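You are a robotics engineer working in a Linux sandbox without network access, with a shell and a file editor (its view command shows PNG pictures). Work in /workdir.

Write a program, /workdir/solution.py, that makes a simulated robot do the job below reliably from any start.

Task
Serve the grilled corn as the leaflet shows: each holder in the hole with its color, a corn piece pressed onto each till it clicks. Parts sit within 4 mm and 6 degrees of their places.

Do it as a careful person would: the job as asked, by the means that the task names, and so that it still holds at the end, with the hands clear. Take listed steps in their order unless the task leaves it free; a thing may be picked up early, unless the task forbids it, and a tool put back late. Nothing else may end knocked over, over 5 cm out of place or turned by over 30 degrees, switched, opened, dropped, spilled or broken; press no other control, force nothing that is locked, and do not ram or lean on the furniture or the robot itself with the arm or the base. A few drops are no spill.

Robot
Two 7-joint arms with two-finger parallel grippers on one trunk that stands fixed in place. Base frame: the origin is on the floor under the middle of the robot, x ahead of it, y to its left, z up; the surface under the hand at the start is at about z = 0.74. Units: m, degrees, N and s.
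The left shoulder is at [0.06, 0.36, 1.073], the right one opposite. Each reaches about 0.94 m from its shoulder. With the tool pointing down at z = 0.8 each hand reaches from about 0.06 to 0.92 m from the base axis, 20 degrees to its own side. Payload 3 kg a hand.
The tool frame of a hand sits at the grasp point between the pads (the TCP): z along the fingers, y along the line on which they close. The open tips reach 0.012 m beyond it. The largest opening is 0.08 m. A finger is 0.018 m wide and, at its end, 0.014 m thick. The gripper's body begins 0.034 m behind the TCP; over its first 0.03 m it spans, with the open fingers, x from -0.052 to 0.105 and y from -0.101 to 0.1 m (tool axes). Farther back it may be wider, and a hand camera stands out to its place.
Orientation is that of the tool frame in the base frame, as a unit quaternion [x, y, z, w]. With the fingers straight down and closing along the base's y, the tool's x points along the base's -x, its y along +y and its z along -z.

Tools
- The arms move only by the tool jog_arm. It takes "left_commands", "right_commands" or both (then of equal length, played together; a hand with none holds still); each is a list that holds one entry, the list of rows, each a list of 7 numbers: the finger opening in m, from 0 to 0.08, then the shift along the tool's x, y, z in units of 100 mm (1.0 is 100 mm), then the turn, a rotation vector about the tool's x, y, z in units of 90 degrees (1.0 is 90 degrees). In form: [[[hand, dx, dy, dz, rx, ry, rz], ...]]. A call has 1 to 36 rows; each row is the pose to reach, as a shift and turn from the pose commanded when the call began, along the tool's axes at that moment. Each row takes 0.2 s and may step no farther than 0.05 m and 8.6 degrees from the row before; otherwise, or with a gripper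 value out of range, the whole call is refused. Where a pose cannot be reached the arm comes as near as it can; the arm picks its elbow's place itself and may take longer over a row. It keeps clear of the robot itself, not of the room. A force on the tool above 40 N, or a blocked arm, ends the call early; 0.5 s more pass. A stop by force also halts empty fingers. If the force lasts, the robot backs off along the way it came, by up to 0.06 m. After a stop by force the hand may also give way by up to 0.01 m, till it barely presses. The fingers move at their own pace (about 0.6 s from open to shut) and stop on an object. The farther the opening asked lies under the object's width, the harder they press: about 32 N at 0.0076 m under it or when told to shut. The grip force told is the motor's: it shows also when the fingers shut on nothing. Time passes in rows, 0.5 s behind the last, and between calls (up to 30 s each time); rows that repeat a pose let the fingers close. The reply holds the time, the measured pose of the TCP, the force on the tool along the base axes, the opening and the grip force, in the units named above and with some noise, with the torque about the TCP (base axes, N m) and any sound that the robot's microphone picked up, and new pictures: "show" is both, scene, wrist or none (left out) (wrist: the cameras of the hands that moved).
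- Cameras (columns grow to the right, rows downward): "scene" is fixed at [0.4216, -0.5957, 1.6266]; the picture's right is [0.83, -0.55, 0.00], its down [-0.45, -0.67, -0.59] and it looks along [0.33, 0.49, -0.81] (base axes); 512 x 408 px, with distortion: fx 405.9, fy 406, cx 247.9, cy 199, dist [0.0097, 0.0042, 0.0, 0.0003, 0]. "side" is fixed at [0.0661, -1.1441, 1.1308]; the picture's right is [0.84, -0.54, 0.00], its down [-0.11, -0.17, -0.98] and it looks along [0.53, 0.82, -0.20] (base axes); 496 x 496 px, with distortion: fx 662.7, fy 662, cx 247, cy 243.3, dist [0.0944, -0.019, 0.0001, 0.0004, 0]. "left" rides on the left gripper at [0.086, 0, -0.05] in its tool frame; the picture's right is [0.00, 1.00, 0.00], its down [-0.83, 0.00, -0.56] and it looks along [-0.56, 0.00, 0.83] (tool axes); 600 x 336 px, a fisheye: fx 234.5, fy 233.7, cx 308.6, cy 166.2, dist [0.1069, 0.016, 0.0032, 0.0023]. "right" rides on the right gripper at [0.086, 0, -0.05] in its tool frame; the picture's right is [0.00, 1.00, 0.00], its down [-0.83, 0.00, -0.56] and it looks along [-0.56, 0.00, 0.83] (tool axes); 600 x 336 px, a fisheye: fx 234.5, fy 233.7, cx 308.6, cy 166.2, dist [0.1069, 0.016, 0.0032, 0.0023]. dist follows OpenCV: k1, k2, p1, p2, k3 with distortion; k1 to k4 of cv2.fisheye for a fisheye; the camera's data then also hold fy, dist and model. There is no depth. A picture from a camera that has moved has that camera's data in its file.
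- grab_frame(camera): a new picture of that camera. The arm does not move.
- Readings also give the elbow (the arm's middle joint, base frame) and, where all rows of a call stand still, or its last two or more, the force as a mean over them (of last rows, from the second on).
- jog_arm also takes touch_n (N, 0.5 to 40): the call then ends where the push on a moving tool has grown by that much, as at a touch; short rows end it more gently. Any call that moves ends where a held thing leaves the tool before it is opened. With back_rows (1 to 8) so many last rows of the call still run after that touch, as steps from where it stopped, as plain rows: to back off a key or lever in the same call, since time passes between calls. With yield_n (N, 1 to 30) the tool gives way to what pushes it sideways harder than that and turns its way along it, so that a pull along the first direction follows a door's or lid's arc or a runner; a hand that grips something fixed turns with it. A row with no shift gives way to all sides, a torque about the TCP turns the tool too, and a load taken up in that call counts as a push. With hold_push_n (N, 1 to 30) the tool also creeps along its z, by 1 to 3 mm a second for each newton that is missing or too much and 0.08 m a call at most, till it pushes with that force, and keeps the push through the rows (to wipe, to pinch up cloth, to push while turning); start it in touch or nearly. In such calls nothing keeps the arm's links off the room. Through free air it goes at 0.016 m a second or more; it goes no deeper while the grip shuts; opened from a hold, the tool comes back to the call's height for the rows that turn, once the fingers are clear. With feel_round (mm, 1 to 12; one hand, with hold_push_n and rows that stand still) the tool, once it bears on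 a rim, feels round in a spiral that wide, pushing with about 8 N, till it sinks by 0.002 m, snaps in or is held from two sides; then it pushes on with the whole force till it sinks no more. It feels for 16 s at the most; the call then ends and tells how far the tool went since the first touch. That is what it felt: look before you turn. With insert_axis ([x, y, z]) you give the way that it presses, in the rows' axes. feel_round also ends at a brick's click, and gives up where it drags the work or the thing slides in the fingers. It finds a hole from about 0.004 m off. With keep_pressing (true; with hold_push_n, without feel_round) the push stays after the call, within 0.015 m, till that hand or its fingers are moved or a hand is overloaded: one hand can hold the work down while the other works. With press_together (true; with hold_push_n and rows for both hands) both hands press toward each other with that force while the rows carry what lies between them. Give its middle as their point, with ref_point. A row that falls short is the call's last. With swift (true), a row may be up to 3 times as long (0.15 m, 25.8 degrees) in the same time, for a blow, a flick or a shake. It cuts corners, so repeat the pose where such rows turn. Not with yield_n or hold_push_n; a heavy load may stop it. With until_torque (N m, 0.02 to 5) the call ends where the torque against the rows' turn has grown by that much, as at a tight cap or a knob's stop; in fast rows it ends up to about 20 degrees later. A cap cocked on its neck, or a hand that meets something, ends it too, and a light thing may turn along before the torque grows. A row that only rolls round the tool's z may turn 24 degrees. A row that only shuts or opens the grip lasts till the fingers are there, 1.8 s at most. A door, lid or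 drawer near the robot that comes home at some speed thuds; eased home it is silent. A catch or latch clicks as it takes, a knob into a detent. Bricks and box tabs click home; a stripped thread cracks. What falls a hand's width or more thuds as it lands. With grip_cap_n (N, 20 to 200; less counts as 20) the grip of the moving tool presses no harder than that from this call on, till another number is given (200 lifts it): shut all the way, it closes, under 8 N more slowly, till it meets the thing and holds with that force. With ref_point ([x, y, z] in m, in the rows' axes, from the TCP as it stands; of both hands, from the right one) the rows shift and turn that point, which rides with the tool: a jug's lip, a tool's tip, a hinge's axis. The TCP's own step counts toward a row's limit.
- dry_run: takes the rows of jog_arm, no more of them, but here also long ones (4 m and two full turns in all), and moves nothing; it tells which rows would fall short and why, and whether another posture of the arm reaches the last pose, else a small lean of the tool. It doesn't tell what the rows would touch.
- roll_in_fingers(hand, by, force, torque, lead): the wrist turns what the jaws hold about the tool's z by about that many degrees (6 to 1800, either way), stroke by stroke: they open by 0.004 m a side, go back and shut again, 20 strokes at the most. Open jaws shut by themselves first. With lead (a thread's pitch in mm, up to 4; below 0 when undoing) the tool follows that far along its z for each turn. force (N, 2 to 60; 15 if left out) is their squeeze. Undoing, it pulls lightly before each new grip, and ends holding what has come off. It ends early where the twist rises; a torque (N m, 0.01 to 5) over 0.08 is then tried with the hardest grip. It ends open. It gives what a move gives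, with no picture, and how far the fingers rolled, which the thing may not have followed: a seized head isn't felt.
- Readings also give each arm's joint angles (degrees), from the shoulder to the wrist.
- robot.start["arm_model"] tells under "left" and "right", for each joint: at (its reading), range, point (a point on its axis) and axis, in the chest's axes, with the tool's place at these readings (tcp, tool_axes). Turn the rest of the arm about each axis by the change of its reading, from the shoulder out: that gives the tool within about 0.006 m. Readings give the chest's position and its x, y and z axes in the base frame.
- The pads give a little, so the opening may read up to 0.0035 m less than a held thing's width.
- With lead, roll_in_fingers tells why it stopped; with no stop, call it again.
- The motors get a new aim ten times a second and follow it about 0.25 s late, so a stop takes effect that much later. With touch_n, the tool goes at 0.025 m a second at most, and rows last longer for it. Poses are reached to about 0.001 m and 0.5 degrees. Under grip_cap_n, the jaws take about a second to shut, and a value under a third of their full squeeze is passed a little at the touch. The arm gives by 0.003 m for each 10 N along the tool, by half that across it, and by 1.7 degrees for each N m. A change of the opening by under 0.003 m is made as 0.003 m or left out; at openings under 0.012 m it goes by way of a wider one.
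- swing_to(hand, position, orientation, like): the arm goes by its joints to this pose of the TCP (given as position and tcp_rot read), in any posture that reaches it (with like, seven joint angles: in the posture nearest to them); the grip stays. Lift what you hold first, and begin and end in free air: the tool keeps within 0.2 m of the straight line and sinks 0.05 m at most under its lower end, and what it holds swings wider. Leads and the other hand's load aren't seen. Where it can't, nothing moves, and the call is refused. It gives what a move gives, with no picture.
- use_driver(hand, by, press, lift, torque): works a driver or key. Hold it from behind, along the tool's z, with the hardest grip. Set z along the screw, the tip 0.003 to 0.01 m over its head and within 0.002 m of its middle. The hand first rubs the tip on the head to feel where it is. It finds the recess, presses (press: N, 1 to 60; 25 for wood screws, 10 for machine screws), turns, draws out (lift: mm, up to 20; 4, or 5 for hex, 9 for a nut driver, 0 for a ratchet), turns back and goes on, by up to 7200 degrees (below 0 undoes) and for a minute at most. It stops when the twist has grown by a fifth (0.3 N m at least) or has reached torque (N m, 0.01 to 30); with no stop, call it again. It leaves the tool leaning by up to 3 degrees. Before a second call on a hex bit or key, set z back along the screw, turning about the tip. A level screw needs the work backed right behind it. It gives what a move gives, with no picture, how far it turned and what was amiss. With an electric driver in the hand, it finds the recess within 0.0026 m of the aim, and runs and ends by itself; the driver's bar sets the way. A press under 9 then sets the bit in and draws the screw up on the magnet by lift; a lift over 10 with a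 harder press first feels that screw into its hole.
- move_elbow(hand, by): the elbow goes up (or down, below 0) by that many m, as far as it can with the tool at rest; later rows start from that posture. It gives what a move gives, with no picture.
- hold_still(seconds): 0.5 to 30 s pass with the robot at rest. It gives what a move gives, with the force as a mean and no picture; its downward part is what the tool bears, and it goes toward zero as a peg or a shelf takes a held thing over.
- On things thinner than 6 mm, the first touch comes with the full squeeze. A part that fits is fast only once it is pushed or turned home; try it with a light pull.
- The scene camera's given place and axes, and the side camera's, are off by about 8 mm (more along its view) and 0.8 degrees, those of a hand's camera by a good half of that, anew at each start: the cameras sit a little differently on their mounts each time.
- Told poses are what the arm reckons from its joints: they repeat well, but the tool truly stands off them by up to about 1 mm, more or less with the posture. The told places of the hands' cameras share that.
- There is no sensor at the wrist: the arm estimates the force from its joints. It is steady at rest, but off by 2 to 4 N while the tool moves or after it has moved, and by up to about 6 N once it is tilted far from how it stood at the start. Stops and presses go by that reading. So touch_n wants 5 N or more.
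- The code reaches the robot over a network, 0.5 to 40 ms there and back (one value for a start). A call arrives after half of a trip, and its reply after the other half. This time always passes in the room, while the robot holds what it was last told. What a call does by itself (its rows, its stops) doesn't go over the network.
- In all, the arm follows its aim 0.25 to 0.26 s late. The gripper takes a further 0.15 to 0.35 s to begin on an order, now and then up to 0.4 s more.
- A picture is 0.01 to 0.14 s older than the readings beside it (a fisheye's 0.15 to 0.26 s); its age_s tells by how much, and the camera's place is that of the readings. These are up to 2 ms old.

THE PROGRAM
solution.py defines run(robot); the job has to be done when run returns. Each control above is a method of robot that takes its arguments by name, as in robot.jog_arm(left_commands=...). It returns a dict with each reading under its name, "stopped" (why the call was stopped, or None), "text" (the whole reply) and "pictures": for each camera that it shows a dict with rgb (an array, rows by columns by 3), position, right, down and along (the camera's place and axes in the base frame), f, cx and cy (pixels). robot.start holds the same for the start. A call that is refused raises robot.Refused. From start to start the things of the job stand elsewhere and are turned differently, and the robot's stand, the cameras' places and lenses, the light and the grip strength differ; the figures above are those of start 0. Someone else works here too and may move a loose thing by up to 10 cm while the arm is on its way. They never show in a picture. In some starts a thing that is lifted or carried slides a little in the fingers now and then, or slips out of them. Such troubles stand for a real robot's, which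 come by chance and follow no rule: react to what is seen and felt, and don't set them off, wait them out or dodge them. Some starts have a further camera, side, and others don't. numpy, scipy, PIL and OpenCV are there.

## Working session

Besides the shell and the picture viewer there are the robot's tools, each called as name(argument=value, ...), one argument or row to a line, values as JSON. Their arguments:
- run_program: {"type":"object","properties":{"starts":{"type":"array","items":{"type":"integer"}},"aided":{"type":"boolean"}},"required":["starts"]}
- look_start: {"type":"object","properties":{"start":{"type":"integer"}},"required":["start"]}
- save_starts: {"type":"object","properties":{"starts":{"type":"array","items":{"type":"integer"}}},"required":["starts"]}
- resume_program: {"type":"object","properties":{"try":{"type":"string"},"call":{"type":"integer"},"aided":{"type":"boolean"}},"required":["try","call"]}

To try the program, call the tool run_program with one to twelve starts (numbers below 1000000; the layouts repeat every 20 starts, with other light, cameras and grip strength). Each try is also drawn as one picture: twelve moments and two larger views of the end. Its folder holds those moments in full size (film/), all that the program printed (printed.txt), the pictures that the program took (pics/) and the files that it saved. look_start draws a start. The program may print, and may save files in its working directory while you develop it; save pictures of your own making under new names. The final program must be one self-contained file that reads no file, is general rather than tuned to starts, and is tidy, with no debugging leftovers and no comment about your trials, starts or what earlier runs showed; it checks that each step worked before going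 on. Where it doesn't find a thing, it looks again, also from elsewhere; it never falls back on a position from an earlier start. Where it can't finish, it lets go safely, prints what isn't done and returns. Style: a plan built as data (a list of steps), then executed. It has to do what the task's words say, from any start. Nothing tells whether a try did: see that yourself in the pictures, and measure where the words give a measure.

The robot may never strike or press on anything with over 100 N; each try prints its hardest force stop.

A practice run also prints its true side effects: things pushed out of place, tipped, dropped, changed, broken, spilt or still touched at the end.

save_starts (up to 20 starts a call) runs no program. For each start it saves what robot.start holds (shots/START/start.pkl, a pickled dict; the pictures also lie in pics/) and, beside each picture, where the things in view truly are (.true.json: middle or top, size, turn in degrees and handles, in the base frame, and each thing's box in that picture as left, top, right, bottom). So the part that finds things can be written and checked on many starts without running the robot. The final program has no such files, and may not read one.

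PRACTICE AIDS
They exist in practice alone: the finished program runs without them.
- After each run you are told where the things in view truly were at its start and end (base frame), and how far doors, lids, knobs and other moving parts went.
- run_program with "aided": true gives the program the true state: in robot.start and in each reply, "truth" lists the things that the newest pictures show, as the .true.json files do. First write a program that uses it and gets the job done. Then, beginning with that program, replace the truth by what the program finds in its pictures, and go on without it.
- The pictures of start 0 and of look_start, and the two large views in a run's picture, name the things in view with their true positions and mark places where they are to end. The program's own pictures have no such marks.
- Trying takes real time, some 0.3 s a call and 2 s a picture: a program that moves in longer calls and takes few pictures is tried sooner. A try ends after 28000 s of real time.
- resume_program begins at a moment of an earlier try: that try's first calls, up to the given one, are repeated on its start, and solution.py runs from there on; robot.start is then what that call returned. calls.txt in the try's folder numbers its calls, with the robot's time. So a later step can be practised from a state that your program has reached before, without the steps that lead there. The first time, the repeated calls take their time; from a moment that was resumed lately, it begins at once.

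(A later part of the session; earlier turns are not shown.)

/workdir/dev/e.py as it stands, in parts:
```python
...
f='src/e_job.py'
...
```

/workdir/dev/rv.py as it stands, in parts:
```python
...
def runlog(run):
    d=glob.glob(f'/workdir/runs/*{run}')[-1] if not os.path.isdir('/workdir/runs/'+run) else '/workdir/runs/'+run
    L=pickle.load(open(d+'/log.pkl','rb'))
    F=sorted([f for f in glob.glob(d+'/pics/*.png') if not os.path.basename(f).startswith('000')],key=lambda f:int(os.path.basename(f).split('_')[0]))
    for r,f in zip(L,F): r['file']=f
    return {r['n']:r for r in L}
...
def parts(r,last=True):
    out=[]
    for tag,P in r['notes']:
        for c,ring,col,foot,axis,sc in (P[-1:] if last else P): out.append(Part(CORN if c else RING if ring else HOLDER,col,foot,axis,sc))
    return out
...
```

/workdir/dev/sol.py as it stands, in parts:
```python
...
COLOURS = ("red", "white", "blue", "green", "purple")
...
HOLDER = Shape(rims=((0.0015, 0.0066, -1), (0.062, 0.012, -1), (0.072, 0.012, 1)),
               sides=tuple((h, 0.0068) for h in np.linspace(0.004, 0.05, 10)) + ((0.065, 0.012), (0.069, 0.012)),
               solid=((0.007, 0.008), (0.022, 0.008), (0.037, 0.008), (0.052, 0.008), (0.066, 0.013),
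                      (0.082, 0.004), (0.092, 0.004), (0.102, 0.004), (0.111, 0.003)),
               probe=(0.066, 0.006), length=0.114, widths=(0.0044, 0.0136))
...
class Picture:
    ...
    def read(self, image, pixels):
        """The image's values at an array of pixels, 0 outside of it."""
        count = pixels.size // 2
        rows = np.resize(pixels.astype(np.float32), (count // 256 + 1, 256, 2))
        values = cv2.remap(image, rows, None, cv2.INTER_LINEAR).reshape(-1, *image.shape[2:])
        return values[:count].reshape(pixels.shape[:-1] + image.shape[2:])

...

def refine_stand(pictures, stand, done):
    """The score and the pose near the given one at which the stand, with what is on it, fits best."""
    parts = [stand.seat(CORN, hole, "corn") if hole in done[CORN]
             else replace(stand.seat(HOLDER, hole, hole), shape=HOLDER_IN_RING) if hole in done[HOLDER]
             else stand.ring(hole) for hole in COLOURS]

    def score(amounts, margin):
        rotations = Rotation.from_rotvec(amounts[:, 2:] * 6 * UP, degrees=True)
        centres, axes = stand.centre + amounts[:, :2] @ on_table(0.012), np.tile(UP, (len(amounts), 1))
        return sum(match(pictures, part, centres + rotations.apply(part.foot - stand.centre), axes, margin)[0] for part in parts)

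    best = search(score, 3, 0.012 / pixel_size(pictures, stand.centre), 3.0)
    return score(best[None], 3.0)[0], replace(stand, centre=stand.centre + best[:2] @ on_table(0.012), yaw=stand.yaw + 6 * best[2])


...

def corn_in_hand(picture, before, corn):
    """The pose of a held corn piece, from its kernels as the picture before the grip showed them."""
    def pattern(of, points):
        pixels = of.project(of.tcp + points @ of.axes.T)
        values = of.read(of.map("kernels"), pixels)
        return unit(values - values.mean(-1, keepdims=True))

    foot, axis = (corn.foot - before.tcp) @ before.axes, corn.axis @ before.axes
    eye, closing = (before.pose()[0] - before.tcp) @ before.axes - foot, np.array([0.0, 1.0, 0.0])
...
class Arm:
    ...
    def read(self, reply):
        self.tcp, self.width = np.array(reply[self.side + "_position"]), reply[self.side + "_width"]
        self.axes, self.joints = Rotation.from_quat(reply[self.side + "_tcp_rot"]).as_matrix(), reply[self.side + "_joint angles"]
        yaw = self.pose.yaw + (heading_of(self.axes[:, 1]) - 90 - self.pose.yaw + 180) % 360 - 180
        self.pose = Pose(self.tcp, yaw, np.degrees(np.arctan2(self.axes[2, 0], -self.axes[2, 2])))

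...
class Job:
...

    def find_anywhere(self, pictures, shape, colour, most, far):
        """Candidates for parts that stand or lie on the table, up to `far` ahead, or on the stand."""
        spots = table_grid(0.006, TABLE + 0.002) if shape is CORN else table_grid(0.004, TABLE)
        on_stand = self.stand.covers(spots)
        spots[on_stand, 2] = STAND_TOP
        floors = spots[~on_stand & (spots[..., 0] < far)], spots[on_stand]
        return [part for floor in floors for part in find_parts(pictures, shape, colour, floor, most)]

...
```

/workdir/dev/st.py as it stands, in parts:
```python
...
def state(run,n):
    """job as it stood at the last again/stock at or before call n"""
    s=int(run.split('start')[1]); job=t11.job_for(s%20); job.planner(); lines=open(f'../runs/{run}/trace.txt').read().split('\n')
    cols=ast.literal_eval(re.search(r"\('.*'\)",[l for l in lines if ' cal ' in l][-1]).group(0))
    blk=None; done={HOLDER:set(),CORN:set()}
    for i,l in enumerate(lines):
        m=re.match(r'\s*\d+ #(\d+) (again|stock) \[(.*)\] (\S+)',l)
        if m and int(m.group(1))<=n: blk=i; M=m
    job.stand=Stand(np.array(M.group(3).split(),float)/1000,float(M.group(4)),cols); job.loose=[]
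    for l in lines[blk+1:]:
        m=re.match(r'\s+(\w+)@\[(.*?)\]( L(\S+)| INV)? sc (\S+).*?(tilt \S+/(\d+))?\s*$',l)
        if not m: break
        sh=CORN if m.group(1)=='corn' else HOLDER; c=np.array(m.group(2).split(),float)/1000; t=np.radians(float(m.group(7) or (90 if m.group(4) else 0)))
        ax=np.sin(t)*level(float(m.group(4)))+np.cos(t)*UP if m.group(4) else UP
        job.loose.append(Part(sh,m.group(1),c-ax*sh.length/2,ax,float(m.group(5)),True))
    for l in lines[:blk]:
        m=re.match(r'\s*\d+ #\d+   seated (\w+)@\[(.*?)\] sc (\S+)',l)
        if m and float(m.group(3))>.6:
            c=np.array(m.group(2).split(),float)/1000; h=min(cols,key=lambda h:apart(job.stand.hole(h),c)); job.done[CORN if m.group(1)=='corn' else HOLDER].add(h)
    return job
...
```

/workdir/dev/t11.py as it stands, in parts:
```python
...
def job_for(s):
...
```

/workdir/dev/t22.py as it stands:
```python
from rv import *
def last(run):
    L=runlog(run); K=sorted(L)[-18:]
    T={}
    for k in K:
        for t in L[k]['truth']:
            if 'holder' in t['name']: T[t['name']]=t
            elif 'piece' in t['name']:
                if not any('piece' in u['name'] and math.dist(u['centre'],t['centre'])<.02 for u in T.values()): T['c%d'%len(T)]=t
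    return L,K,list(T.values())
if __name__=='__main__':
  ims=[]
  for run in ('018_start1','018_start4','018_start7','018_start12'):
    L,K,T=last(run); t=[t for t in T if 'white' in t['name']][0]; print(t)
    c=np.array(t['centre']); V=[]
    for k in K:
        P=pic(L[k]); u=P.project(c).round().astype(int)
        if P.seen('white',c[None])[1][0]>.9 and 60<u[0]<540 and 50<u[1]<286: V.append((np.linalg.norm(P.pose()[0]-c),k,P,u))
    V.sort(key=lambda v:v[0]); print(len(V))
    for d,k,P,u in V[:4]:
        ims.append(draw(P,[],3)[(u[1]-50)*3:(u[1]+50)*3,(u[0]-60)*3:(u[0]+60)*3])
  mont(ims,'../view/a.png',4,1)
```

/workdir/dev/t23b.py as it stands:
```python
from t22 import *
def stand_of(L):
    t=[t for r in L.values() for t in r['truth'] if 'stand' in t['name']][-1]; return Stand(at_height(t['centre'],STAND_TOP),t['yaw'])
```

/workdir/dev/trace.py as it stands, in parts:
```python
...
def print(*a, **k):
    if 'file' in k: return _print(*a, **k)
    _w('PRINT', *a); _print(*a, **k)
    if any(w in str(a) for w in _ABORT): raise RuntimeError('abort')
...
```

run_program(
  starts=[44,48,51,60,61,62,63,65,66,67,69,70],
  aided=true,
)

```text
start 44: the program did not end by itself; ended at 449 s after 253 calls; force stops 0; side effects: grilled cob4 is still touched; picture: runs/020_start44/film.png
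truly, at the start (base frame, m): corn stand middle [0.681, -0.203, 0.763], turned 15.0 degrees; red corn holder middle [0.643, 0.272, 0.801], turned -79.0 degrees; white corn holder middle [0.784, 0.177, 0.801], turned -79.0 degrees; blue corn holder middle [0.666, 0.154, 0.801], turned -79.0 degrees; green corn holder middle [0.761, 0.295, 0.801], turned -79.0 degrees; purple corn holder middle [0.713, 0.224, 0.801], turned -79.0 degrees; grilled corn piece middle [0.784, -0.374, 0.78], turned 90.0 degrees; grilled corn piece middle [0.784, -0.506, 0.78], turned 90.0 degrees; grilled corn piece middle [0.718, -0.44, 0.78], turned 90.0 degrees; grilled corn piece middle [0.652, -0.374, 0.78], turned 90.0 degrees; grilled corn piece middle [0.522, -0.505, 0.764], turned 55.0 degrees; brown prep tray middle [0.718, -0.44, 0.745], turned -90.0 degrees
truly, at the end (base frame, m): corn stand middle [0.681, -0.203, 0.763], turned 15.0 degrees; red corn holder middle [0.559, -0.211, 0.812], turned -119.0 degrees; white corn holder middle [0.629, -0.243, 0.812], turned -112.0 degrees; blue corn holder middle [0.674, -0.179, 0.812], turned -103.0 degrees; green corn holder middle [0.745, -0.212, 0.812], turned -127.0 degrees; purple corn holder middle [0.79, -0.148, 0.812], turned -132.0 degrees; grilled corn piece middle [0.79, -0.147, 0.865], turned 107.0 degrees; grilled corn piece middle [0.784, -0.506, 0.78], turned 90.0 degrees; grilled corn piece middle [0.718, -0.44, 0.78], turned 90.0 degrees; grilled corn piece middle [0.652, -0.374, 0.82], turned 90.0 degrees; grilled corn piece middle [0.522, -0.505, 0.764], turned 55.0 degrees; brown prep tray middle [0.718, -0.44, 0.745], turned -90.0 degrees; napkin middle [0.676, -0.734, 0.757], its own corners [[0.654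, -0.735, 0.74], [0.608, -0.807, 0.741], [0.703, -0.736, 0.741], [0.711, -0.61, 0.743]], 23% lying open; corn leaflet middle [0.964, -0.132, 0.873], turned -90.0 degrees

start 48: the program did not end by itself; ended at 400 s after 223 calls; force stops 0; side effects: grilled cob1 is still touched; picture: runs/020_start48/film.png
truly, at the start (base frame, m): corn stand middle [0.622, -0.021, 0.763], turned 106.0 degrees; red corn holder middle [0.607, 0.375, 0.801], turned -94.0 degrees; white corn holder middle [0.718, 0.246, 0.801], turned -94.0 degrees; blue corn holder middle [0.599, 0.255, 0.801], turned -94.0 degrees; green corn holder middle [0.727, 0.366, 0.801], turned -94.0 degrees; purple corn holder middle [0.663, 0.31, 0.801], turned -94.0 degrees; grilled corn piece middle [0.734, -0.274, 0.78], turned 90.0 degrees; grilled corn piece middle [0.734, -0.406, 0.78], turned 90.0 degrees; grilled corn piece middle [0.668, -0.34, 0.78], turned 90.0 degrees; grilled corn piece middle [0.602, -0.274, 0.78], turned 90.0 degrees; grilled corn piece middle [0.493, -0.334, 0.764], turned -100.0 degrees; brown prep tray middle [0.668, -0.34, 0.745], turned -90.0 degrees; black prep tray middle [0.663, 0.31, 0.752], turned -94.0 degrees; napkin middle [0.626, -0.634, 0.757], its own corners [[0.604, -0.635, 0.74], [0.559, -0.707, 0.741], [0.653, -0.636, 0.741], [0.661, -0.51, 0.743]], 23% lying open
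truly, at the end (base frame, m): corn stand middle [0.622, -0.021, 0.763], turned 106.0 degrees; red corn holder middle [0.63, -0.144, 0.812], turned -137.0 degrees; white corn holder middle [0.663, -0.072, 0.812], turned -135.0 degrees; blue corn holder middle [0.598, -0.028, 0.812], turned -119.0 degrees; green corn holder middle [0.63, 0.044, 0.812], turned -154.0 degrees; purple corn holder middle [0.565, 0.087, 0.812], turned -118.0 degrees; grilled corn piece middle [0.565, 0.086, 0.952], turned 93.0 degrees; grilled corn piece middle [0.734, -0.406, 0.78], turned 90.0 degrees; grilled corn piece middle [0.668, -0.34, 0.78], turned 90.0 degrees; grilled corn piece middle [0.63, 0.044, 0.865], turned 116.0 degrees; grilled corn piece middle [0.493, -0.334, 0.764], turned -100.0 degrees; black prep tray middle [0.663, 0.31, 0.752], turned -94.0 degrees; corn leaflet middle [0.908, -0.078, 0.873], turned -91.0 degrees
fetch: the white part is not between the fingers

start 51: the program ran to its end; ended at 553 s after 306 calls; force stops 0; side effects: none; picture: runs/020_start51/film.png
truly, at the start (base frame, m): corn stand middle [0.65, -0.009, 0.763], turned 16.0 degrees; red corn holder middle [0.646, 0.337, 0.801], turned -93.0 degrees; white corn holder middle [0.76, 0.212, 0.801], turned -93.0 degrees; blue corn holder middle [0.64, 0.217, 0.801], turned -93.0 degrees; green corn holder middle [0.765, 0.332, 0.801], turned -93.0 degrees; purple corn holder middle [0.703, 0.274, 0.801], turned -93.0 degrees; grilled corn piece middle [0.793, -0.274, 0.78], turned 88.0 degrees; grilled corn piece middle [0.79, -0.405, 0.78], turned 88.0 degrees; grilled corn piece middle [0.725, -0.338, 0.78], turned 88.0 degrees; grilled corn piece middle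 [0.661, -0.27, 0.78], turned 88.0 degrees; grilled corn piece middle [0.489, -0.387, 0.764], turned 95.0 degrees; brown prep tray middle [0.725, -0.338, 0.745], turned -92.0 degrees; napkin middle [0.676, -0.634, 0.757], its own corners [[0.654, -0.635, 0.74], [0.609, -0.707, 0.741], [0.703, -0.636, 0.741], [0.711, -0.51, 0.743]], 23% lying open; black prep tray middle [0.703, 0.274, 0.752], turned -93.0 degrees
truly, at the end (base frame, m): corn stand middle [0.65, -0.009, 0.763], turned 16.0 degrees; red corn holder middle [0.528, -0.018, 0.812], turned -130.0 degrees; white corn holder middle [0.599, -0.049, 0.812], turned -148.0 degrees; blue corn holder middle [0.643, 0.015, 0.812], turned -109.0 degrees; green corn holder middle [0.714, -0.016, 0.812], turned -90.0 degrees; purple corn holder middle [0.758, 0.049, 0.812], turned -109.0 degrees; grilled corn piece middle [0.758, 0.049, 0.865], turned 97.0 degrees; grilled corn piece middle [0.599, -0.049, 0.865], turned 122.0 degrees; grilled corn piece middle [0.643, 0.015, 0.865], turned 104.0 degrees; grilled corn piece middle [0.714, -0.016, 0.865], turned 107.0 degrees; grilled corn piece middle [0.527, -0.018, 0.865], turned -144.0 degrees; napkin middle [0.676, -0.634, 0.757], its own corners [[0.654, -0.635, 0.74], [0.609, -0.707, 0.741], [0.703, -0.636, 0.741], [0.711, -0.51, 0.743]], 23% lying open
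The corn is served.

start 60: the program ran to its end; ended at 691 s after 377 calls; force stops 0; side effects: none; picture: runs/020_start60/film.png
truly, at the start (base frame, m): corn stand middle [0.703, -0.05, 0.763], turned 55.0 degrees; red corn holder middle [0.649, 0.356, 0.801], turned -88.0 degrees; white corn holder middle [0.774, 0.241, 0.801], turned -88.0 degrees; blue corn holder middle [0.654, 0.236, 0.801], turned -88.0 degrees; green corn holder middle [0.768, 0.361, 0.801], turned -88.0 degrees; purple corn holder middle [0.711, 0.298, 0.801], turned -88.0 degrees; grilled corn piece middle [0.784, -0.324, 0.78], turned 90.0 degrees; grilled corn piece middle [0.784, -0.456, 0.78], turned 90.0 degrees; grilled corn piece middle [0.718, -0.39, 0.78], turned 90.0 degrees; grilled corn piece middle [0.652, -0.324, 0.78], turned 90.0 degrees; grilled corn piece middle [0.523, -0.376, 0.764], turned 70.0 degrees; brown prep tray middle [0.718, -0.39, 0.745], turned -90.0 degrees; black prep tray middle [0.711, 0.298, 0.752], turned -88.0 degrees
truly, at the end (base frame, m): corn stand middle [0.703, -0.05, 0.763], turned 55.0 degrees; red corn holder middle [0.614, -0.134, 0.812], turned -128.0 degrees; white corn holder middle [0.689, -0.113, 0.812], turned -116.0 degrees; blue corn holder middle [0.683, -0.036, 0.812], turned -112.0 degrees; green corn holder middle [0.758, -0.014, 0.812], turned -146.0 degrees; purple corn holder middle [0.75, 0.063, 0.812], turned -105.0 degrees; grilled corn piece middle [0.75, 0.063, 0.865], turned 104.0 degrees; grilled corn piece middle [0.689, -0.113, 0.865], turned 157.0 degrees; grilled corn piece middle [0.683, -0.036, 0.865], turned 120.0 degrees; grilled corn piece middle [0.758, -0.014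, 0.865], turned 143.0 degrees; grilled corn piece middle [0.614, -0.134, 0.865], turned -98.0 degrees
fetch: the part slid in the fingers and was put back
fetch: the part slipped out of the fingers
The corn is served.

start 61: the program ran to its end; ended at 578 s after 311 calls; force stops 0; side effects: none; picture: runs/020_start61/film.png
truly, at the start (base frame, m): corn stand middle [0.631, 0.002, 0.763], turned 169.0 degrees; red corn holder middle [0.622, 0.44, 0.801], turned -98.0 degrees; white corn holder middle [0.723, 0.304, 0.801], turned -98.0 degrees; blue corn holder middle [0.604, 0.321, 0.801], turned -98.0 degrees; green corn holder middle [0.74, 0.422, 0.801], turned -98.0 degrees; purple corn holder middle [0.672, 0.372, 0.801], turned -98.0 degrees; grilled corn piece middle [0.739, -0.197, 0.78], turned 87.0 degrees; grilled corn piece middle [0.731, -0.329, 0.78], turned 87.0 degrees; grilled corn piece middle [0.669, -0.259, 0.78], turned 87.0 degrees; grilled corn piece middle [0.607, -0.19, 0.78], turned 87.0 degrees; grilled corn piece middle [0.593, -0.34, 0.768], turned 145.0 degrees; brown prep tray middle [0.669, -0.259, 0.745], turned -93.0 degrees; napkin middle [0.626, -0.534, 0.757], its own corners [[0.604, -0.535, 0.74], [0.558, -0.607, 0.741], [0.653, -0.536, 0.741], [0.661, -0.41, 0.743]], 23% lying open
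truly, at the end (base frame, m): corn stand middle [0.631, 0.002, 0.763], turned 169.0 degrees; red corn holder middle [0.744, -0.045, 0.812], turned -136.0 degrees; white corn holder middle [0.694, 0.015, 0.812], turned -123.0 degrees; blue corn holder middle [0.626, -0.022, 0.812], turned -129.0 degrees; green corn holder middle [0.576, 0.038, 0.812], turned -137.0 degrees; purple corn holder middle [0.508, -0.001, 0.812], turned -123.0 degrees; grilled corn piece middle [0.744, -0.045, 0.865], turned 99.0 degrees; grilled corn piece middle [0.576, 0.038, 0.865], turned 76.0 degrees; grilled corn piece middle [0.626, -0.022, 0.865], turned 108.0 degrees; grilled corn piece middle [0.694, 0.015, 0.865], turned 104.0 degrees; grilled corn piece middle [0.508, -0.001, 0.865], turned 117.0 degrees; napkin middle [0.626, -0.534, 0.757], its own corners [[0.604, -0.535, 0.74], [0.558, -0.607, 0.741], [0.653, -0.536, 0.741], [0.661, -0.41, 0.743]], 23% lying open; black prep tray middle [0.672, 0.372, 0.752], turned -98.0 degrees
The corn is served.

start 62: the program ran to its end; ended at 566 s after 303 calls; force stops 0; side effects: none; picture: runs/020_start62/film.png
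truly, at the start (base frame, m): corn stand middle [0.619, -0.008, 0.763], turned -169.0 degrees; red corn holder middle [0.616, 0.4, 0.801], turned -92.0 degrees; white corn holder middle [0.732, 0.276, 0.801], turned -92.0 degrees; blue corn holder middle [0.612, 0.28, 0.801], turned -92.0 degrees; green corn holder middle [0.736, 0.396, 0.801], turned -92.0 degrees; purple corn holder middle [0.674, 0.338, 0.801], turned -92.0 degrees; grilled corn piece middle [0.739, -0.243, 0.78], turned 84.0 degrees; grilled corn piece middle [0.725, -0.374, 0.78], turned 84.0 degrees; grilled corn piece middle [0.666, -0.302, 0.78], turned 84.0 degrees; grilled corn piece middle [0.608, -0.229, 0.78], turned 84.0 degrees; grilled corn piece middle [0.608, -0.373, 0.768], turned -60.0 degrees; black prep tray middle [0.674, 0.338, 0.752], turned -92.0 degrees; brown prep tray middle [0.666, -0.302, 0.745], turned -96.0 degrees; napkin middle [0.626, -0.634, 0.757], its own corners [[0.604, -0.635, 0.74], [0.559, -0.707, 0.741], [0.653, -0.636, 0.741], [0.661, -0.51, 0.743]], 23% lying open
truly, at the end (base frame, m): corn stand middle [0.619, -0.008, 0.763], turned -169.0 degrees; red corn holder middle [0.742, -0.009, 0.812], turned -125.0 degrees; white corn holder middle [0.673, 0.029, 0.812], turned -113.0 degrees; blue corn holder middle [0.623, -0.032, 0.812], turned -89.0 degrees; green corn holder middle [0.555, 0.006, 0.812], turned -131.0 degrees; purple corn holder middle [0.506, -0.055, 0.812], turned -163.0 degrees; grilled corn piece middle [0.742, -0.009, 0.865], turned 102.0 degrees; grilled corn piece middle [0.555, 0.006, 0.865], turned 107.0 degrees; grilled corn piece middle [0.623, -0.032, 0.865], turned 109.0 degrees; grilled corn piece middle [0.673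, 0.029, 0.865], turned 103.0 degrees; grilled corn piece middle [0.506, -0.055, 0.865], turned -80.0 degrees; napkin middle [0.626, -0.634, 0.757], its own corners [[0.604, -0.635, 0.74], [0.559, -0.707, 0.741], [0.653, -0.636, 0.741], [0.661, -0.51, 0.743]], 23% lying open
The corn is served.

start 63: the program ran to its end; ended at 622 s after 343 calls; force stops 0; side effects: none; picture: runs/020_start63/film.png
truly, at the start (base frame, m): corn stand middle [0.623, 0.031, 0.763], turned 77.0 degrees; red corn holder middle [0.569, 0.4, 0.801], turned -76.0 degrees; white corn holder middle [0.714, 0.313, 0.801], turned -76.0 degrees; blue corn holder middle [0.598, 0.284, 0.801], turned -76.0 degrees; green corn holder middle [0.685, 0.429, 0.801], turned -76.0 degrees; purple corn holder middle [0.642, 0.356, 0.801], turned -76.0 degrees; grilled corn piece middle [0.745, -0.231, 0.78], turned 88.0 degrees; grilled corn piece middle [0.74, -0.363, 0.78], turned 88.0 degrees; grilled corn piece middle [0.677, -0.294, 0.78], turned 88.0 degrees; grilled corn piece middle [0.613, -0.226, 0.78], turned 88.0 degrees; grilled corn piece middle [0.459, -0.244, 0.764], turned 163.0 degrees; black prep tray middle [0.642, 0.356, 0.752], turned -76.0 degrees; brown prep tray middle [0.677, -0.294, 0.745], turned -92.0 degrees; corn leaflet middle [0.906, 0.073, 0.873], turned -92.0 degrees
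truly, at the end (base frame, m): corn stand middle [0.623, 0.031, 0.763], turned 77.0 degrees; red corn holder middle [0.573, -0.081, 0.812], turned -106.0 degrees; white corn holder middle [0.635, -0.033, 0.812], turned -106.0 degrees; blue corn holder middle [0.599, 0.036, 0.812], turned -98.0 degrees; green corn holder middle [0.661, 0.084, 0.812], turned -106.0 degrees; purple corn holder middle [0.625, 0.153, 0.812], turned -96.0 degrees; grilled corn piece middle [0.661, 0.084, 0.865], turned 144.0 degrees; grilled corn piece middle [0.635, -0.033, 0.865], turned 163.0 degrees; grilled corn piece middle [0.599, 0.036, 0.865], turned 118.0 degrees; grilled corn piece middle [0.625, 0.153, 0.865], turned 131.0 degrees; grilled corn piece middle [0.573, -0.081, 0.865], turned -137.0 degrees; napkin middle [0.626, -0.584, 0.757], its own corners [[0.604, -0.585, 0.74], [0.558, -0.657, 0.741], [0.653, -0.586, 0.741], [0.661, -0.46, 0.743]], 23% lying open; black prep tray middle [0.641, 0.357, 0.752], turned -76.0 degrees
fetch: the part slipped out of the fingers
The corn is served.

start 65: the program ran to its end; ended at 688 s after 353 calls; force stops 0; side effects: none; picture: runs/020_start65/film.png
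truly, at the start (base frame, m): corn stand middle [0.7, 0.025, 0.763], turned 144.0 degrees; red corn holder middle [0.718, 0.414, 0.801], turned -102.0 degrees; white corn holder middle [0.811, 0.272, 0.801], turned -102.0 degrees; blue corn holder middle [0.693, 0.297, 0.801], turned -102.0 degrees; green corn holder middle [0.836, 0.389, 0.801], turned -102.0 degrees; purple corn holder middle [0.764, 0.343, 0.801], turned -102.0 degrees; grilled corn piece middle [0.823, -0.202, 0.78], turned 94.0 degrees; grilled corn piece middle [0.832, -0.334, 0.78], turned 94.0 degrees; grilled corn piece middle [0.762, -0.272, 0.78], turned 94.0 degrees; grilled corn piece middle [0.692, -0.211, 0.78], turned 94.0 degrees; grilled corn piece middle [0.719, -0.349, 0.768], turned 78.0 degrees; black prep tray middle [0.764, 0.343, 0.752], turned -102.0 degrees; brown prep tray middle [0.762, -0.272, 0.745], turned -86.0 degrees; corn leaflet middle [1.013, 0.03, 0.873], turned -90.0 degrees
truly, at the end (base frame, m): corn stand middle [0.7, 0.025, 0.763], turned 144.0 degrees; red corn holder middle [0.783, -0.066, 0.812], turned -122.0 degrees; white corn holder middle [0.764, 0.01, 0.812], turned -122.0 degrees; blue corn holder middle [0.686, 0.005, 0.812], turned -126.0 degrees; green corn holder middle [0.666, 0.081, 0.812], turned -127.0 degrees; purple corn holder middle [0.588, 0.076, 0.812], turned -128.0 degrees; grilled corn piece middle [0.764, 0.01, 0.865], turned 95.0 degrees; grilled corn piece middle [0.686, 0.005, 0.865], turned 63.0 degrees; grilled corn piece middle [0.666, 0.081, 0.865], turned 168.0 degrees; grilled corn piece middle [0.783, -0.066, 0.865], turned 146.0 degrees; grilled corn piece middle [0.588, 0.076, 0.865], turned -135.0 degrees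; napkin middle [0.726, -0.584, 0.757], its own corners [[0.704, -0.585, 0.74], [0.658, -0.657, 0.741], [0.753, -0.586, 0.741], [0.761, -0.46, 0.743]], 23% lying open
truly, parts that move: pink mailer front wall turns from 90 (shut) to 0 (open) degrees: 0 at the start, 0 to 0 on the way, 0 at the end; pink mailer right outer wall turns from 90 (shut) to 0 (open) degrees: -0 at the start, -0 to -0 on the way, -0 at the end; pink mailer left inner wall turns from 90 (shut) to 0 (open) degrees: 0 at the start, 0 to 0 on the way, 0 at the end; pink mailer left outer wall turns from 90 (shut) to 0 (open) degrees: -0 at the start, -0 to -0 on the way, -0 at the end; pink mailer right inner wall turns from 90 (shut) to 0 (open) degrees: 0 at the start, 0 to 0 on the way, 0 at the end; pink mailer left front ear turns from 90 (shut) to 0 (open) degrees: -0 at the start, -0 to -0 on the way, -0 at the end; pink mailer right front ear turns from 90 (shut) to 0 (open) degrees: -0 at the start, -0 to -0 on the way, -0 at the end
fetch: the part slipped out of the fingers
The corn is served.

start 66: the program ran to its end; ended at 593 s after 320 calls; force stops 0; side effects: none; picture: runs/020_start66/film.png
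truly, at the start (base frame, m): corn stand middle [0.61, -0.005, 0.763], turned 83.0 degrees; red corn holder middle [0.579, 0.347, 0.801], turned -85.0 degrees; white corn holder middle [0.709, 0.239, 0.801], turned -85.0 degrees; blue corn holder middle [0.59, 0.228, 0.801], turned -85.0 degrees; green corn holder middle [0.698, 0.358, 0.801], turned -85.0 degrees; purple corn holder middle [0.644, 0.293, 0.801], turned -85.0 degrees; grilled corn piece middle [0.702, -0.248, 0.78], turned 98.0 degrees; grilled corn piece middle [0.721, -0.379, 0.78], turned 98.0 degrees; grilled corn piece middle [0.647, -0.323, 0.78], turned 98.0 degrees; grilled corn piece middle [0.572, -0.267, 0.78], turned 98.0 degrees; grilled corn piece middle [0.613, -0.4, 0.768], turned 54.0 degrees; black prep tray middle [0.644, 0.293, 0.752], turned -85.0 degrees; corn leaflet middle [0.911, -0.002, 0.873], turned -91.0 degrees; brown prep tray middle [0.647, -0.323, 0.745], turned -82.0 degrees
truly, at the end (base frame, m): corn stand middle [0.61, -0.005, 0.763], turned 83.0 degrees; red corn holder middle [0.569, -0.121, 0.812], turned -97.0 degrees; white corn holder middle [0.627, -0.068, 0.812], turned -112.0 degrees; blue corn holder middle [0.586, -0.002, 0.812], turned -90.0 degrees; green corn holder middle [0.642, 0.051, 0.812], turned -112.0 degrees; purple corn holder middle [0.6, 0.117, 0.812], turned -102.0 degrees; grilled corn piece middle [0.6, 0.117, 0.865], turned 130.0 degrees; grilled corn piece middle [0.586, -0.002, 0.865], turned 180.0 degrees; grilled corn piece middle [0.627, -0.068, 0.865], turned -164.0 degrees; grilled corn piece middle [0.642, 0.051, 0.865], turned 79.0 degrees; grilled corn piece middle [0.569, -0.121, 0.865], turned -92.0 degrees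; napkin middle [0.626, -0.634, 0.757], its own corners [[0.604, -0.635, 0.74], [0.559, -0.707, 0.741], [0.653, -0.636, 0.741], [0.661, -0.51, 0.743]], 23% lying open
The corn is served.

start 67: the program ran to its end; ended at 632 s after 332 calls; force stops 0; side effects: none; picture: runs/020_start67/film.png
truly, at the start (base frame, m): corn stand middle [0.606, -0.098, 0.763], turned -168.0 degrees; red corn holder middle [0.598, 0.306, 0.801], turned -88.0 degrees; white corn holder middle [0.722, 0.19, 0.801], turned -88.0 degrees; blue corn holder middle [0.602, 0.186, 0.801], turned -88.0 degrees; green corn holder middle [0.718, 0.31, 0.801], turned -88.0 degrees; purple corn holder middle [0.66, 0.248, 0.801], turned -88.0 degrees; grilled corn piece middle [0.737, -0.291, 0.78], turned 87.0 degrees; grilled corn piece middle [0.731, -0.423, 0.78], turned 87.0 degrees; grilled corn piece middle [0.669, -0.354, 0.78], turned 87.0 degrees; grilled corn piece middle [0.606, -0.285, 0.78], turned 87.0 degrees; grilled corn piece middle [0.575, -0.396, 0.768], turned 72.0 degrees; black prep tray middle [0.66, 0.248, 0.752], turned -88.0 degrees; brown prep tray middle [0.669, -0.354, 0.745], turned -93.0 degrees; corn leaflet middle [0.907, -0.093, 0.873], turned -89.0 degrees
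truly, at the end (base frame, m): corn stand middle [0.606, -0.098, 0.763], turned -168.0 degrees; red corn holder middle [0.728, -0.098, 0.812], turned -117.0 degrees; white corn holder middle [0.659, -0.061, 0.812], turned -109.0 degrees; blue corn holder middle [0.611, -0.123, 0.812], turned -109.0 degrees; green corn holder middle [0.542, -0.086, 0.812], turned -155.0 degrees; purple corn holder middle [0.493, -0.147, 0.812], turned -127.0 degrees; grilled corn piece middle [0.728, -0.098, 0.865], turned 102.0 degrees; grilled corn piece middle [0.542, -0.086, 0.865], turned 108.0 degrees; grilled corn piece middle [0.611, -0.123, 0.865], turned 110.0 degrees; grilled corn piece middle [0.659, -0.061, 0.865], turned 91.0 degrees; grilled corn piece middle [0.493, -0.147, 0.865], turned -74.0 degrees; napkin middle [0.626, -0.684, 0.757], its own corners [[0.604, -0.685, 0.74], [0.559, -0.757, 0.741], [0.653, -0.686, 0.741], [0.661, -0.56, 0.743]], 23% lying open
The corn is served.

start 69: the program ran to its end; ended at 558 s after 312 calls; force stops 0; side effects: none; picture: runs/020_start69/film.png
truly, at the start (base frame, m): corn stand middle [0.649, -0.123, 0.763], turned -133.0 degrees; red corn holder middle [0.654, 0.255, 0.801], turned -83.0 degrees; white corn holder middle [0.788, 0.151, 0.801], turned -83.0 degrees; blue corn holder middle [0.669, 0.136, 0.801], turned -83.0 degrees; green corn holder middle [0.773, 0.27, 0.801], turned -83.0 degrees; purple corn holder middle [0.721, 0.203, 0.801], turned -83.0 degrees; grilled corn piece middle [0.758, -0.365, 0.78], turned 91.0 degrees; grilled corn piece middle [0.76, -0.497, 0.78], turned 91.0 degrees; grilled corn piece middle [0.693, -0.432, 0.78], turned 91.0 degrees;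 grilled corn piece middle [0.626, -0.367, 0.78], turned 91.0 degrees; grilled corn piece middle [0.623, -0.46, 0.768], turned -59.0 degrees
truly, at the end (base frame, m): corn stand middle [0.649, -0.123, 0.763], turned -133.0 degrees; red corn holder middle [0.749, -0.053, 0.812], turned -105.0 degrees; white corn holder middle [0.672, -0.062, 0.812], turned -102.0 degrees; blue corn holder middle [0.668, -0.14, 0.812], turned -102.0 degrees; green corn holder middle [0.59, -0.15, 0.812], turned -120.0 degrees; purple corn holder middle [0.585, -0.228, 0.812], turned -133.0 degrees; grilled corn piece middle [0.749, -0.053, 0.865], turned 115.0 degrees; grilled corn piece middle [0.59, -0.15, 0.865], turned 126.0 degrees; grilled corn piece middle [0.668, -0.14, 0.865], turned 152.0 degrees; grilled corn piece middle [0.672, -0.062, 0.865], turned 162.0 degrees; grilled corn piece middle [0.585, -0.228, 0.865], turned -92.0 degrees
The corn is served.

start 70: the program ran to its end; ended at 573 s after 312 calls; force stops 0; side effects: none; picture: runs/020_start70/film.png
truly, at the start (base frame, m): corn stand middle [0.698, 0.02, 0.763], turned 98.0 degrees; red corn holder middle [0.603, 0.43, 0.801], turned -85.0 degrees; white corn holder middle [0.734, 0.321, 0.801], turned -85.0 degrees; blue corn holder middle [0.614, 0.31, 0.801], turned -85.0 degrees; green corn holder middle [0.723, 0.44, 0.801], turned -85.0 degrees; purple corn holder middle [0.669, 0.375, 0.801], turned -85.0 degrees; grilled corn piece middle [0.735, -0.245, 0.78], turned 87.0 degrees; grilled corn piece middle [0.727, -0.377, 0.78], turned 87.0 degrees; grilled corn piece middle [0.665, -0.307, 0.78], turned 87.0 degrees; grilled corn piece middle [0.603, -0.237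, 0.78], turned 87.0 degrees; grilled corn piece middle [0.482, -0.233, 0.764], turned 139.0 degrees; brown prep tray middle [0.665, -0.307, 0.745], turned -93.0 degrees; black prep tray middle [0.669, 0.375, 0.752], turned -85.0 degrees; napkin middle [0.626, -0.584, 0.757], its own corners [[0.604, -0.585, 0.74], [0.558, -0.657, 0.741], [0.653, -0.586, 0.741], [0.661, -0.46, 0.743]], 23% lying open
truly, at the end (base frame, m): corn stand middle [0.698, 0.021, 0.763], turned 98.0 degrees; red corn holder middle [0.689, -0.102, 0.812], turned -128.0 degrees; white corn holder middle [0.73, -0.036, 0.812], turned -82.0 degrees; blue corn holder middle [0.673, 0.017, 0.812], turned -139.0 degrees; green corn holder middle [0.714, 0.083, 0.812], turned -115.0 degrees; purple corn holder middle [0.656, 0.136, 0.812], turned -106.0 degrees; grilled corn piece middle [0.714, 0.083, 0.865], turned 96.0 degrees; grilled corn piece middle [0.673, 0.017, 0.865], turned 179.0 degrees; grilled corn piece middle [0.73, -0.036, 0.865], turned 122.0 degrees; grilled corn piece middle [0.656, 0.136, 0.865], turned 84.0 degrees; grilled corn piece middle [0.689, -0.102, 0.865], turned -163.0 degrees; napkin middle [0.626, -0.584, 0.757], its own corners [[0.604, -0.585, 0.74], [0.558, -0.657, 0.741], [0.653, -0.586, 0.741], [0.661, -0.46, 0.743]], 23% lying open; black prep tray middle [0.669, 0.375, 0.752], turned -85.0 degrees
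The corn is served.
```

```bash
cd /workdir/runs; for s in 44 48; do echo == $s; tail -25 020_start$s/trace.txt | cut -c1-200; tail -5 020_start$s/printed.txt; tail -3 020_start$s/calls.txt | cut -c1-200; done; for d in 020_*; do tail -1 $d/trace.txt; done
```

```text
== 44
  324 #178   held blue@[665.  153.7 841.2] sc 0.95 err [ 0.  -0.3  0.2] tilt 0/0 dfoot [ 0.7 -0.2 -0.1] dlean -0.5 NOM err [0.1 0.  0.2] tilt 0/0 yaw 40
  332 #183   held blue@[ 673.5 -179.8  897.8] sc 0.97 err [-0.5  0.2 -0.2] tilt 0/0 dfoot [ 0.4 -0.3 -0.1] dlean -0.3 NOM err [-0.4  0.4 -0.3] tilt 0/0 yaw 17
  332 #183   mark blue@[ 673.5 -179.3  787.5] sc 1.00 err [-1.  -0.5  0.5] shift [-0.  -0.4  0. ]
  340 #189   insert [ 0.5  0.5 -0.3] [1.1, -0.9, 1.3] ()
  343 #192   seated blue@[ 673.7 -179.   812.5] sc 0.75 err [-0.3 -0.   0.5] tilt 0/0 shift [ 0.1 -0.1  0. ] 0.95
  343 #192 TRANSFER left red lean 0 pick yaw -9 pitch 0 -> red [ 557.9 -211.   812.5] 
  353 #197   sight red@[642.2 270.9 801. ] sc 0.81 err [-0.8 -0.1  0. ] tilt 0/0 shift [ 1.  -1.3  0. ]
  357 #200   there red@[641.8 270.8 801. ] sc 0.57 err [-1.2 -0.2  0. ] tilt 0/0 [-0.4 -0.1  0. ]
  360 #203   held red@[641.6 270.2 840. ] sc 0.96 err [-1.4 -0.8  0. ] tilt 0/0 dfoot [ 0.3 -0.9  0.6] dlean -0.2 NOM err [-1.1  0.   0.6] tilt 0/0 yaw -9
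  369 #208   held red@[ 556.9 -211.6  898.8] sc 0.92 err [-1.1  0.4  0.8] tilt 0/0 dfoot [ 0.1 -1.1 -1.2] dlean -0.1 NOM err [-0.3  1.2 -0.4] tilt 0/0 yaw -49
  369 #208   mark red@[ 557.  -210.1  787.5] sc 0.99 err [-1.6 -0.2  0.5] shift [-0.9  0.9  0. ]
  377 #214   insert [ 0.2 -0.   0.7] [0.4, -0.7, 1.8] ()
  380 #217   seated red@[ 556.9 -211.2  812.5] sc 0.72 err [-2.1 -0.2  0.5] tilt 0/0 shift [-0.9 -0.2  0. ] 0.95
  380 #217 TRANSFER right corn lean 0 pick yaw -1 pitch 0 -> purple [ 789.2 -146.9  865.5] 
  395 #224   sight corn@[ 785.5 -375.2  778. ] sc 0.87 err [ 1.5 -1.2 -2. ] tilt 0/0 shift [ 0.5 -0.9  0. ]
  400 #227   there corn@[ 782.8 -373.8  778. ] sc 0.99 err [-1.2  0.2 -2. ] tilt 0/0 [-2.7  1.4  0. ]
  404 #230   held corn@[ 782.9 -374.7  817.4] sc 0.88 err [-1.1  0.3 -2.6] tilt 1/0 dfoot [0.  0.  0.1] dlean -0.3 NOM err [-1.3  0.1 -2.5] tilt 1/0 yaw -1
  414 #233   held corn@[ 789.8 -147.5  951.4] sc 0.88 err [-1.2  0.5 -1.6] tilt 1/0 dfoot [-0.1  0.  -0.3] dlean 0.2 NOM err [-1.1  0.3 -1.9] tilt 1/0 yaw 16
  414 #233   seated purple@[ 789.7 -148.1  812.5] sc 0.72 err [-0.3 -0.1  0.5] tilt 0/0 shift [ 0.5 -1.2  0. ] 0.95
  425 #237   touch [ 1.1 -0.3 -1.1] [0.2, 0.1, 0.0] ()
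  428 #238   press [ 2.   0.7 -2.5] [-2.6, -1.5, 21.0] (1,)
  432 #242   seated corn@[ 789.6 -147.5  865.5] sc 0.96 err [-0.4 -0.5  0.5] tilt 0/0 shift [ 0.4 -0.5  0. ] 0.00
  432 #242 TRANSFER right corn lean 0 pick yaw -1 pitch 0 -> green [ 744.7 -211.1  865.5] 
  440 #247   sight corn@[ 650.3 -374.2  778. ] sc 0.84 err [-1.7 -0.2 -2. ] tilt 0/0 shift [-2.4  0.6  0. ]
  445 #250   there corn@[ 651.9 -374.7  778. ] sc 0.90 err [-0.1 -0.7 -2. ] tilt 0/0 [ 1.6 -0.5  0. ]
251 447.2 s jog_arm
252 448.1 s jog_arm
253 448.8 s jog_arm
== 48
  286 #154   held green@[627.9  42.1 898.2] sc 0.92 err [-1.1 -0.9  0.2] tilt 0/0 dfoot [ 0.1 -1.1  0. ] dlean -0.1 NOM err [-0.2 -0.3  0.2] tilt 0/0 yaw -59
  286 #154   mark green@[628.8  42.2 787.2] sc 1.00 err [-0.7 -1.3  0.2] shift [-0.4 -0.5  0. ]
  294 #160   insert [0. 0. 0.] [0.9, -0.2, 2.3] ()
  297 #163   seated green@[628.9  42.1 812.2] sc 0.74 err [-1.1 -1.9  0.2] tilt 0/0 shift [-0.3 -0.6  0. ] 0.95
  297 #163 TRANSFER left purple lean 0 pick yaw -5 pitch 0 -> purple [564.4  86.3 812.2] 
  302 #166   sight purple@[662.  309.1 801. ] sc 0.83 err [-1.  -0.9  0. ] tilt 0/0 shift [ 0.8 -3.2  0. ]
  307 #169   there purple@[663.6 308.8 801. ] sc 0.49 err [ 0.6 -1.2  0. ] tilt 0/0 [ 1.6 -0.3  0. ]
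  310 #172   held purple@[663.1 307.3 841. ] sc 0.93 err [ 0.1 -0.7 -1. ] tilt 0/1 dfoot [ 1.3 -0.9  0.4] dlean -0.8 NOM err [ 0.7  0.2 -0.6] tilt 0/0 yaw -4
  317 #177   held purple@[563.9  85.5 897.3] sc 0.92 err [-0.1 -1.5  0.3] tilt 0/1 dfoot [ 0.5 -1.2  0. ] dlean -0.3 NOM err [ 0.6 -0.6  0.3] tilt 0/0 yaw -28
  317 #177   mark purple@[564.7  86.3 787.2] sc 1.00 err [-0.2 -1.2  0.2] shift [0.4 0.  0. ]
  324 #181   insert [ 0.3 -0.  -0.4] [0.9, -1.8, 3.3] ()
  327 #184   seated purple@[564.7  86.2 812.2] sc 0.73 err [-0.3 -0.8  0.2] tilt 0/0 shift [ 0.3 -0.1  0. ] 0.95
  327 #184 TRANSFER right corn lean 0 pick yaw 9 pitch 0 -> green [629.2  42.7 865.2] 
  338 #190   sight corn@[ 604.6 -275.   778. ] sc 0.83 err [ 2.6 -1.  -2. ] tilt 0/0 shift [ 0.7 -0.7  0. ]
  343 #193   there corn@[ 601.5 -274.9  778. ] sc 0.95 err [-0.5 -0.9 -2. ] tilt 0/0 [-3.   0.1  0. ]
  347 #196   held corn@[ 601.3 -275.2  817.7] sc 0.83 err [-0.7 -0.2 -2.3] tilt 0/0 dfoot [0.1 0.  0.1] dlean -0.0 NOM err [-0.6 -0.2 -2.2] tilt 0/0 yaw 9
  356 #199   held corn@[630.7  42.8 948.5] sc 0.85 err [-0.3 -0.2 -2.5] tilt 0/0 dfoot [-0.2 -0.   0.8] dlean -0.3 NOM err [-0.6 -0.4 -1.7] tilt 0/0 yaw 35
  356 #199   seated green@[630.4  42.6 812.2] sc 0.72 err [ 0.4 -1.4  0.2] tilt 0/0 shift [ 1.2 -0.1  0. ] 0.95
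  367 #204   touch [ 0.1 -0.4 -1.9] [0.2, 0.4, 0.9] ()
  369 #205   press [ 1.2  0.5 -3.3] [-3.6, -2.9, 21.0] (1,)
  374 #209   seated corn@[629.2  42.5 865.2] sc 1.00 err [-0.8 -1.5  0.2] tilt 0/0 shift [ 0.  -0.2  0. ] 0.00
  374 #209 TRANSFER right corn lean 0 pick yaw 7 pitch 0 -> purple [564.4  86.3 865.2] 
  380 #213   sight corn@[ 735.3 -275.2  778. ] sc 0.90 err [ 1.3 -1.2 -2. ] tilt 0/0 shift [-0.4 -1.6  0. ]
  386 #216   there corn@[ 733.5 -274.8  778. ] sc 0.95 err [-0.5 -0.8 -2. ] tilt 0/0 [-1.8  0.4  0. ]
  389 #219   held corn@[ 733.2 -275.5  818.3] sc 0.83 err [-0.8 -0.5 -1.7] tilt 0/1 dfoot [-0.   0.  -0.3] dlean 0.6 NOM err [-0.4 -0.5 -2. ] tilt 0/0 yaw 7
fetch: the white part is not between the fingers
221 398.6 s jog_arm
222 399.5 s jog_arm
223 400.2 s jog_arm
  445 #250   there corn@[ 651.9 -374.7  778. ] sc 0.90 err [-0.1 -0.7 -2. ] tilt 0/0 [ 1.6 -0.5  0. ]
  389 #219   held corn@[ 733.2 -275.5  818.3] sc 0.83 err [-0.8 -0.5 -1.7] tilt 0/1 dfoot [-0.   0.  -0.3] dlean 0.6 NOM err [-0.4 -0.5 -2. ] tilt 0/0 yaw 7
  553 #306 cpu 113
  691 #377 cpu 146
  578 #311 cpu 115
  566 #303 cpu 126
  622 #343 cpu 121
  688 #353 cpu 186
  593 #320 cpu 143
  632 #332 cpu 156
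  558 #312 cpu 125
  573 #312 cpu 119
```

```bash
cd /workdir/runs; for s in 44 48 51 60 61; do ls -la --time-style=full-iso 020_start$s | grep -E "trace|printed|calls|film.png|joints"; done; cat 020_start44/printed.txt; tail -4 020_start44/joints.txt; free -m; dmesg 2>/dev/null | tail -5; cat /sys/fs/cgroup/memory.events /sys/fs/cgroup/memory.max /sys/fs/cgroup/memory.peak 2>/dev/null; df -h /workdir | tail -1; ls -lat --time-style=full-iso /tmp/bash_jobs.*/ | head -5
```

```text
-rw-r--r--  1 agent agent    4919 1970-01-01 00:00:00.000000000 +0000 calls.txt
-rw-r--r--  1 agent agent 1349906 1970-01-01 00:00:00.000000000 +0000 film.png
-rw-r--r--  1 agent agent   18079 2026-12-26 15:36:26.226737492 +0000 joints.txt
-rw-r--r--  1 agent agent       0 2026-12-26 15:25:42.014737492 +0000 printed.txt
-rw-r--r--  1 agent agent    8268 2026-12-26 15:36:22.366737492 +0000 trace.txt
-rw-r--r--  1 agent agent    4317 1970-01-01 00:00:00.000000000 +0000 calls.txt
-rw-r--r--  1 agent agent 1448679 1970-01-01 00:00:00.000000000 +0000 film.png
-rw-r--r--  1 agent agent   15780 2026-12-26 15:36:25.082737492 +0000 joints.txt
-rw-r--r--  1 agent agent      49 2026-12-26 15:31:49.258737492 +0000 printed.txt
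-rw-r--r--  1 agent agent    8038 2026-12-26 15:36:15.890737492 +0000 trace.txt
-rw-r--r--  1 agent agent    5977 1970-01-01 00:00:00.000000000 +0000 calls.txt
-rw-r--r--  1 agent agent 1300419 1970-01-01 00:00:00.000000000 +0000 film.png
-rw-r--r--  1 agent agent   21395 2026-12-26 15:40:33.114737492 +0000 joints.txt
-rw-r--r--  1 agent agent      20 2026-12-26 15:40:33.114737492 +0000 printed.txt
-rw-r--r--  1 agent agent   10643 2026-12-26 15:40:33.114737492 +0000 trace.txt
-rw-r--r--  1 agent agent    7406 1970-01-01 00:00:00.000000000 +0000 calls.txt
-rw-r--r--  1 agent agent 1280545 1970-01-01 00:00:00.000000000 +0000 film.png
-rw-r--r--  1 agent agent   26871 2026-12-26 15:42:35.674737492 +0000 joints.txt
-rw-r--r--  1 agent agent     116 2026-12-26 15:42:35.674737492 +0000 printed.txt
-rw-r--r--  1 agent agent   13034 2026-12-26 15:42:35.674737492 +0000 trace.txt
-rw-r--r--  1 agent agent    6080 1970-01-01 00:00:00.000000000 +0000 calls.txt
-rw-r--r--  1 agent agent 1391521 1970-01-01 00:00:00.000000000 +0000 film.png
-rw-r--r--  1 agent agent   21954 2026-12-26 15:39:44.770737492 +0000 joints.txt
-rw-r--r--  1 agent agent      20 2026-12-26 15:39:44.770737492 +0000 printed.txt
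-rw-r--r--  1 agent agent   10926 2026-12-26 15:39:44.774737492 +0000 trace.txt
250 r [ 650 -374  794] y-2 p0 [ -1  33   0 118   0  30   0] [ 30 -36 129]
251 r [ 650 -374  794] y-2 p0 [ -1  33   0 118   0  30   0] [ 30 -36 129]
252 r [ 650 -374  833] y-2 p0 [ -1  28   0 118   0  34   0] [ 28 -36 131]
253 r [ 650 -374  834] y-2 p0 [ -1  28   0 118   0  34   0] [ 28 -36 131]
               total        used        free      shared  buff/cache   available
Mem:            3984         321        3610          13         281        3663
Swap:              0           0           0
/dev/vda        252G  3.8G   78G   5% /
total 16
drwx------ 2 agent agent 4096 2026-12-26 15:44:12.290737492 +0000 d2a50317cc77
drwx------ 4 agent agent 4096 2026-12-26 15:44:12.286737492 +0000 .
drwxrwxrwt 4 root  root  4096 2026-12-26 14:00:15.642737492 +0000 ..
drwx------ 2 agent agent 4096 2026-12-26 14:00:05.418737492 +0000 56078fe7efdc
```

```bash
cd /workdir/dev; cat > t30.py <<'E'
from t23b import *
import t11,tracemalloc,resource
def meas(name,f,*a):
    tracemalloc.start(); t0=time.process_time(); r=f(*a); c,p=tracemalloc.get_traced_memory(); tracemalloc.stop()
    print('%-14s peak %4.0f MB kept %4.0f MB  %.1f s  maxrss %.0f'%(name,p/1e6,c/1e6,time.process_time()-t0,resource.getrusage(0).ru_maxrss/1e3),flush=True); return r
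run=sys.argv[1]
L=runlog(run); K=sorted(L); st=stand_of(L); job=t11.job_for(0); job.stand=replace(st,colours=COLOURS); job.loose=[]
tr=open(f'../runs/{run}/trace.txt').read(); n=int(tr.split(' stock')[0].split('#')[-1])
K0=[k for k in K if k<=n]; P=meas('pics',lambda:[pic(L[k]) for k in K0[:3]+K0[8:11]])
meas('locate',locate_stand,P[:3])
meas('holders',job.find_holders,P); meas('corn',job.find_corn,P)
print([round(p.score,3) for p in job.loose])
meas('anywhere',job.find_anywhere,P,HOLDER,'white',1,.9)
meas('refine_stand',refine_stand,P[:2],job.stand,job.done)
th=[k for k in K if any(t=='there' and p[0][0] for t,p in L[k]['notes'])]
for k in th[:3]:
    k2=K[K.index(k)+1]; a,b=pic(L[k]),pic(L[k2]); r=meas('corn_in_hand',corn_in_hand,b,a,parts(L[k])[-1]); print(r.foot*1000,r.axis*100,r.score)
E
python3 t30.py 020_start61
```

```text
pics           peak   25 MB kept   23 MB  0.2 s  maxrss 125
locate         peak   25 MB kept   15 MB  3.4 s  maxrss 154
holders        peak   79 MB kept   24 MB  8.5 s  maxrss 240
corn           peak   37 MB kept   15 MB  16.8 s  maxrss 240
[np.float32(0.937), np.float32(0.883), np.float32(0.931), np.float32(0.916), np.float32(0.882), np.float32(0.947), np.float32(0.815), np.float32(0.804), np.float32(0.788), np.float32(0.64)]
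anywhere       peak   31 MB kept    0 MB  32.5 s  maxrss 240
refine_stand   peak    3 MB kept    0 MB  0.7 s  maxrss 240
corn_in_hand   peak  378 MB kept    4 MB  4.0 s  maxrss 595
[ 737.33 -197.31  780.69] [ 1.57  0.37 99.99] 0.7040857596514409
corn_in_hand   peak  378 MB kept    4 MB  1.9 s  maxrss 595
[ 607.06 -187.65  782.14] [ 0.07 -1.27 99.99] 0.8102590110670076
corn_in_hand   peak  378 MB kept    4 MB  3.5 s  maxrss 595
[ 668.93 -259.42  781.9 ] [ -0.45  -0.24 100.  ] 0.9186092314614239
```

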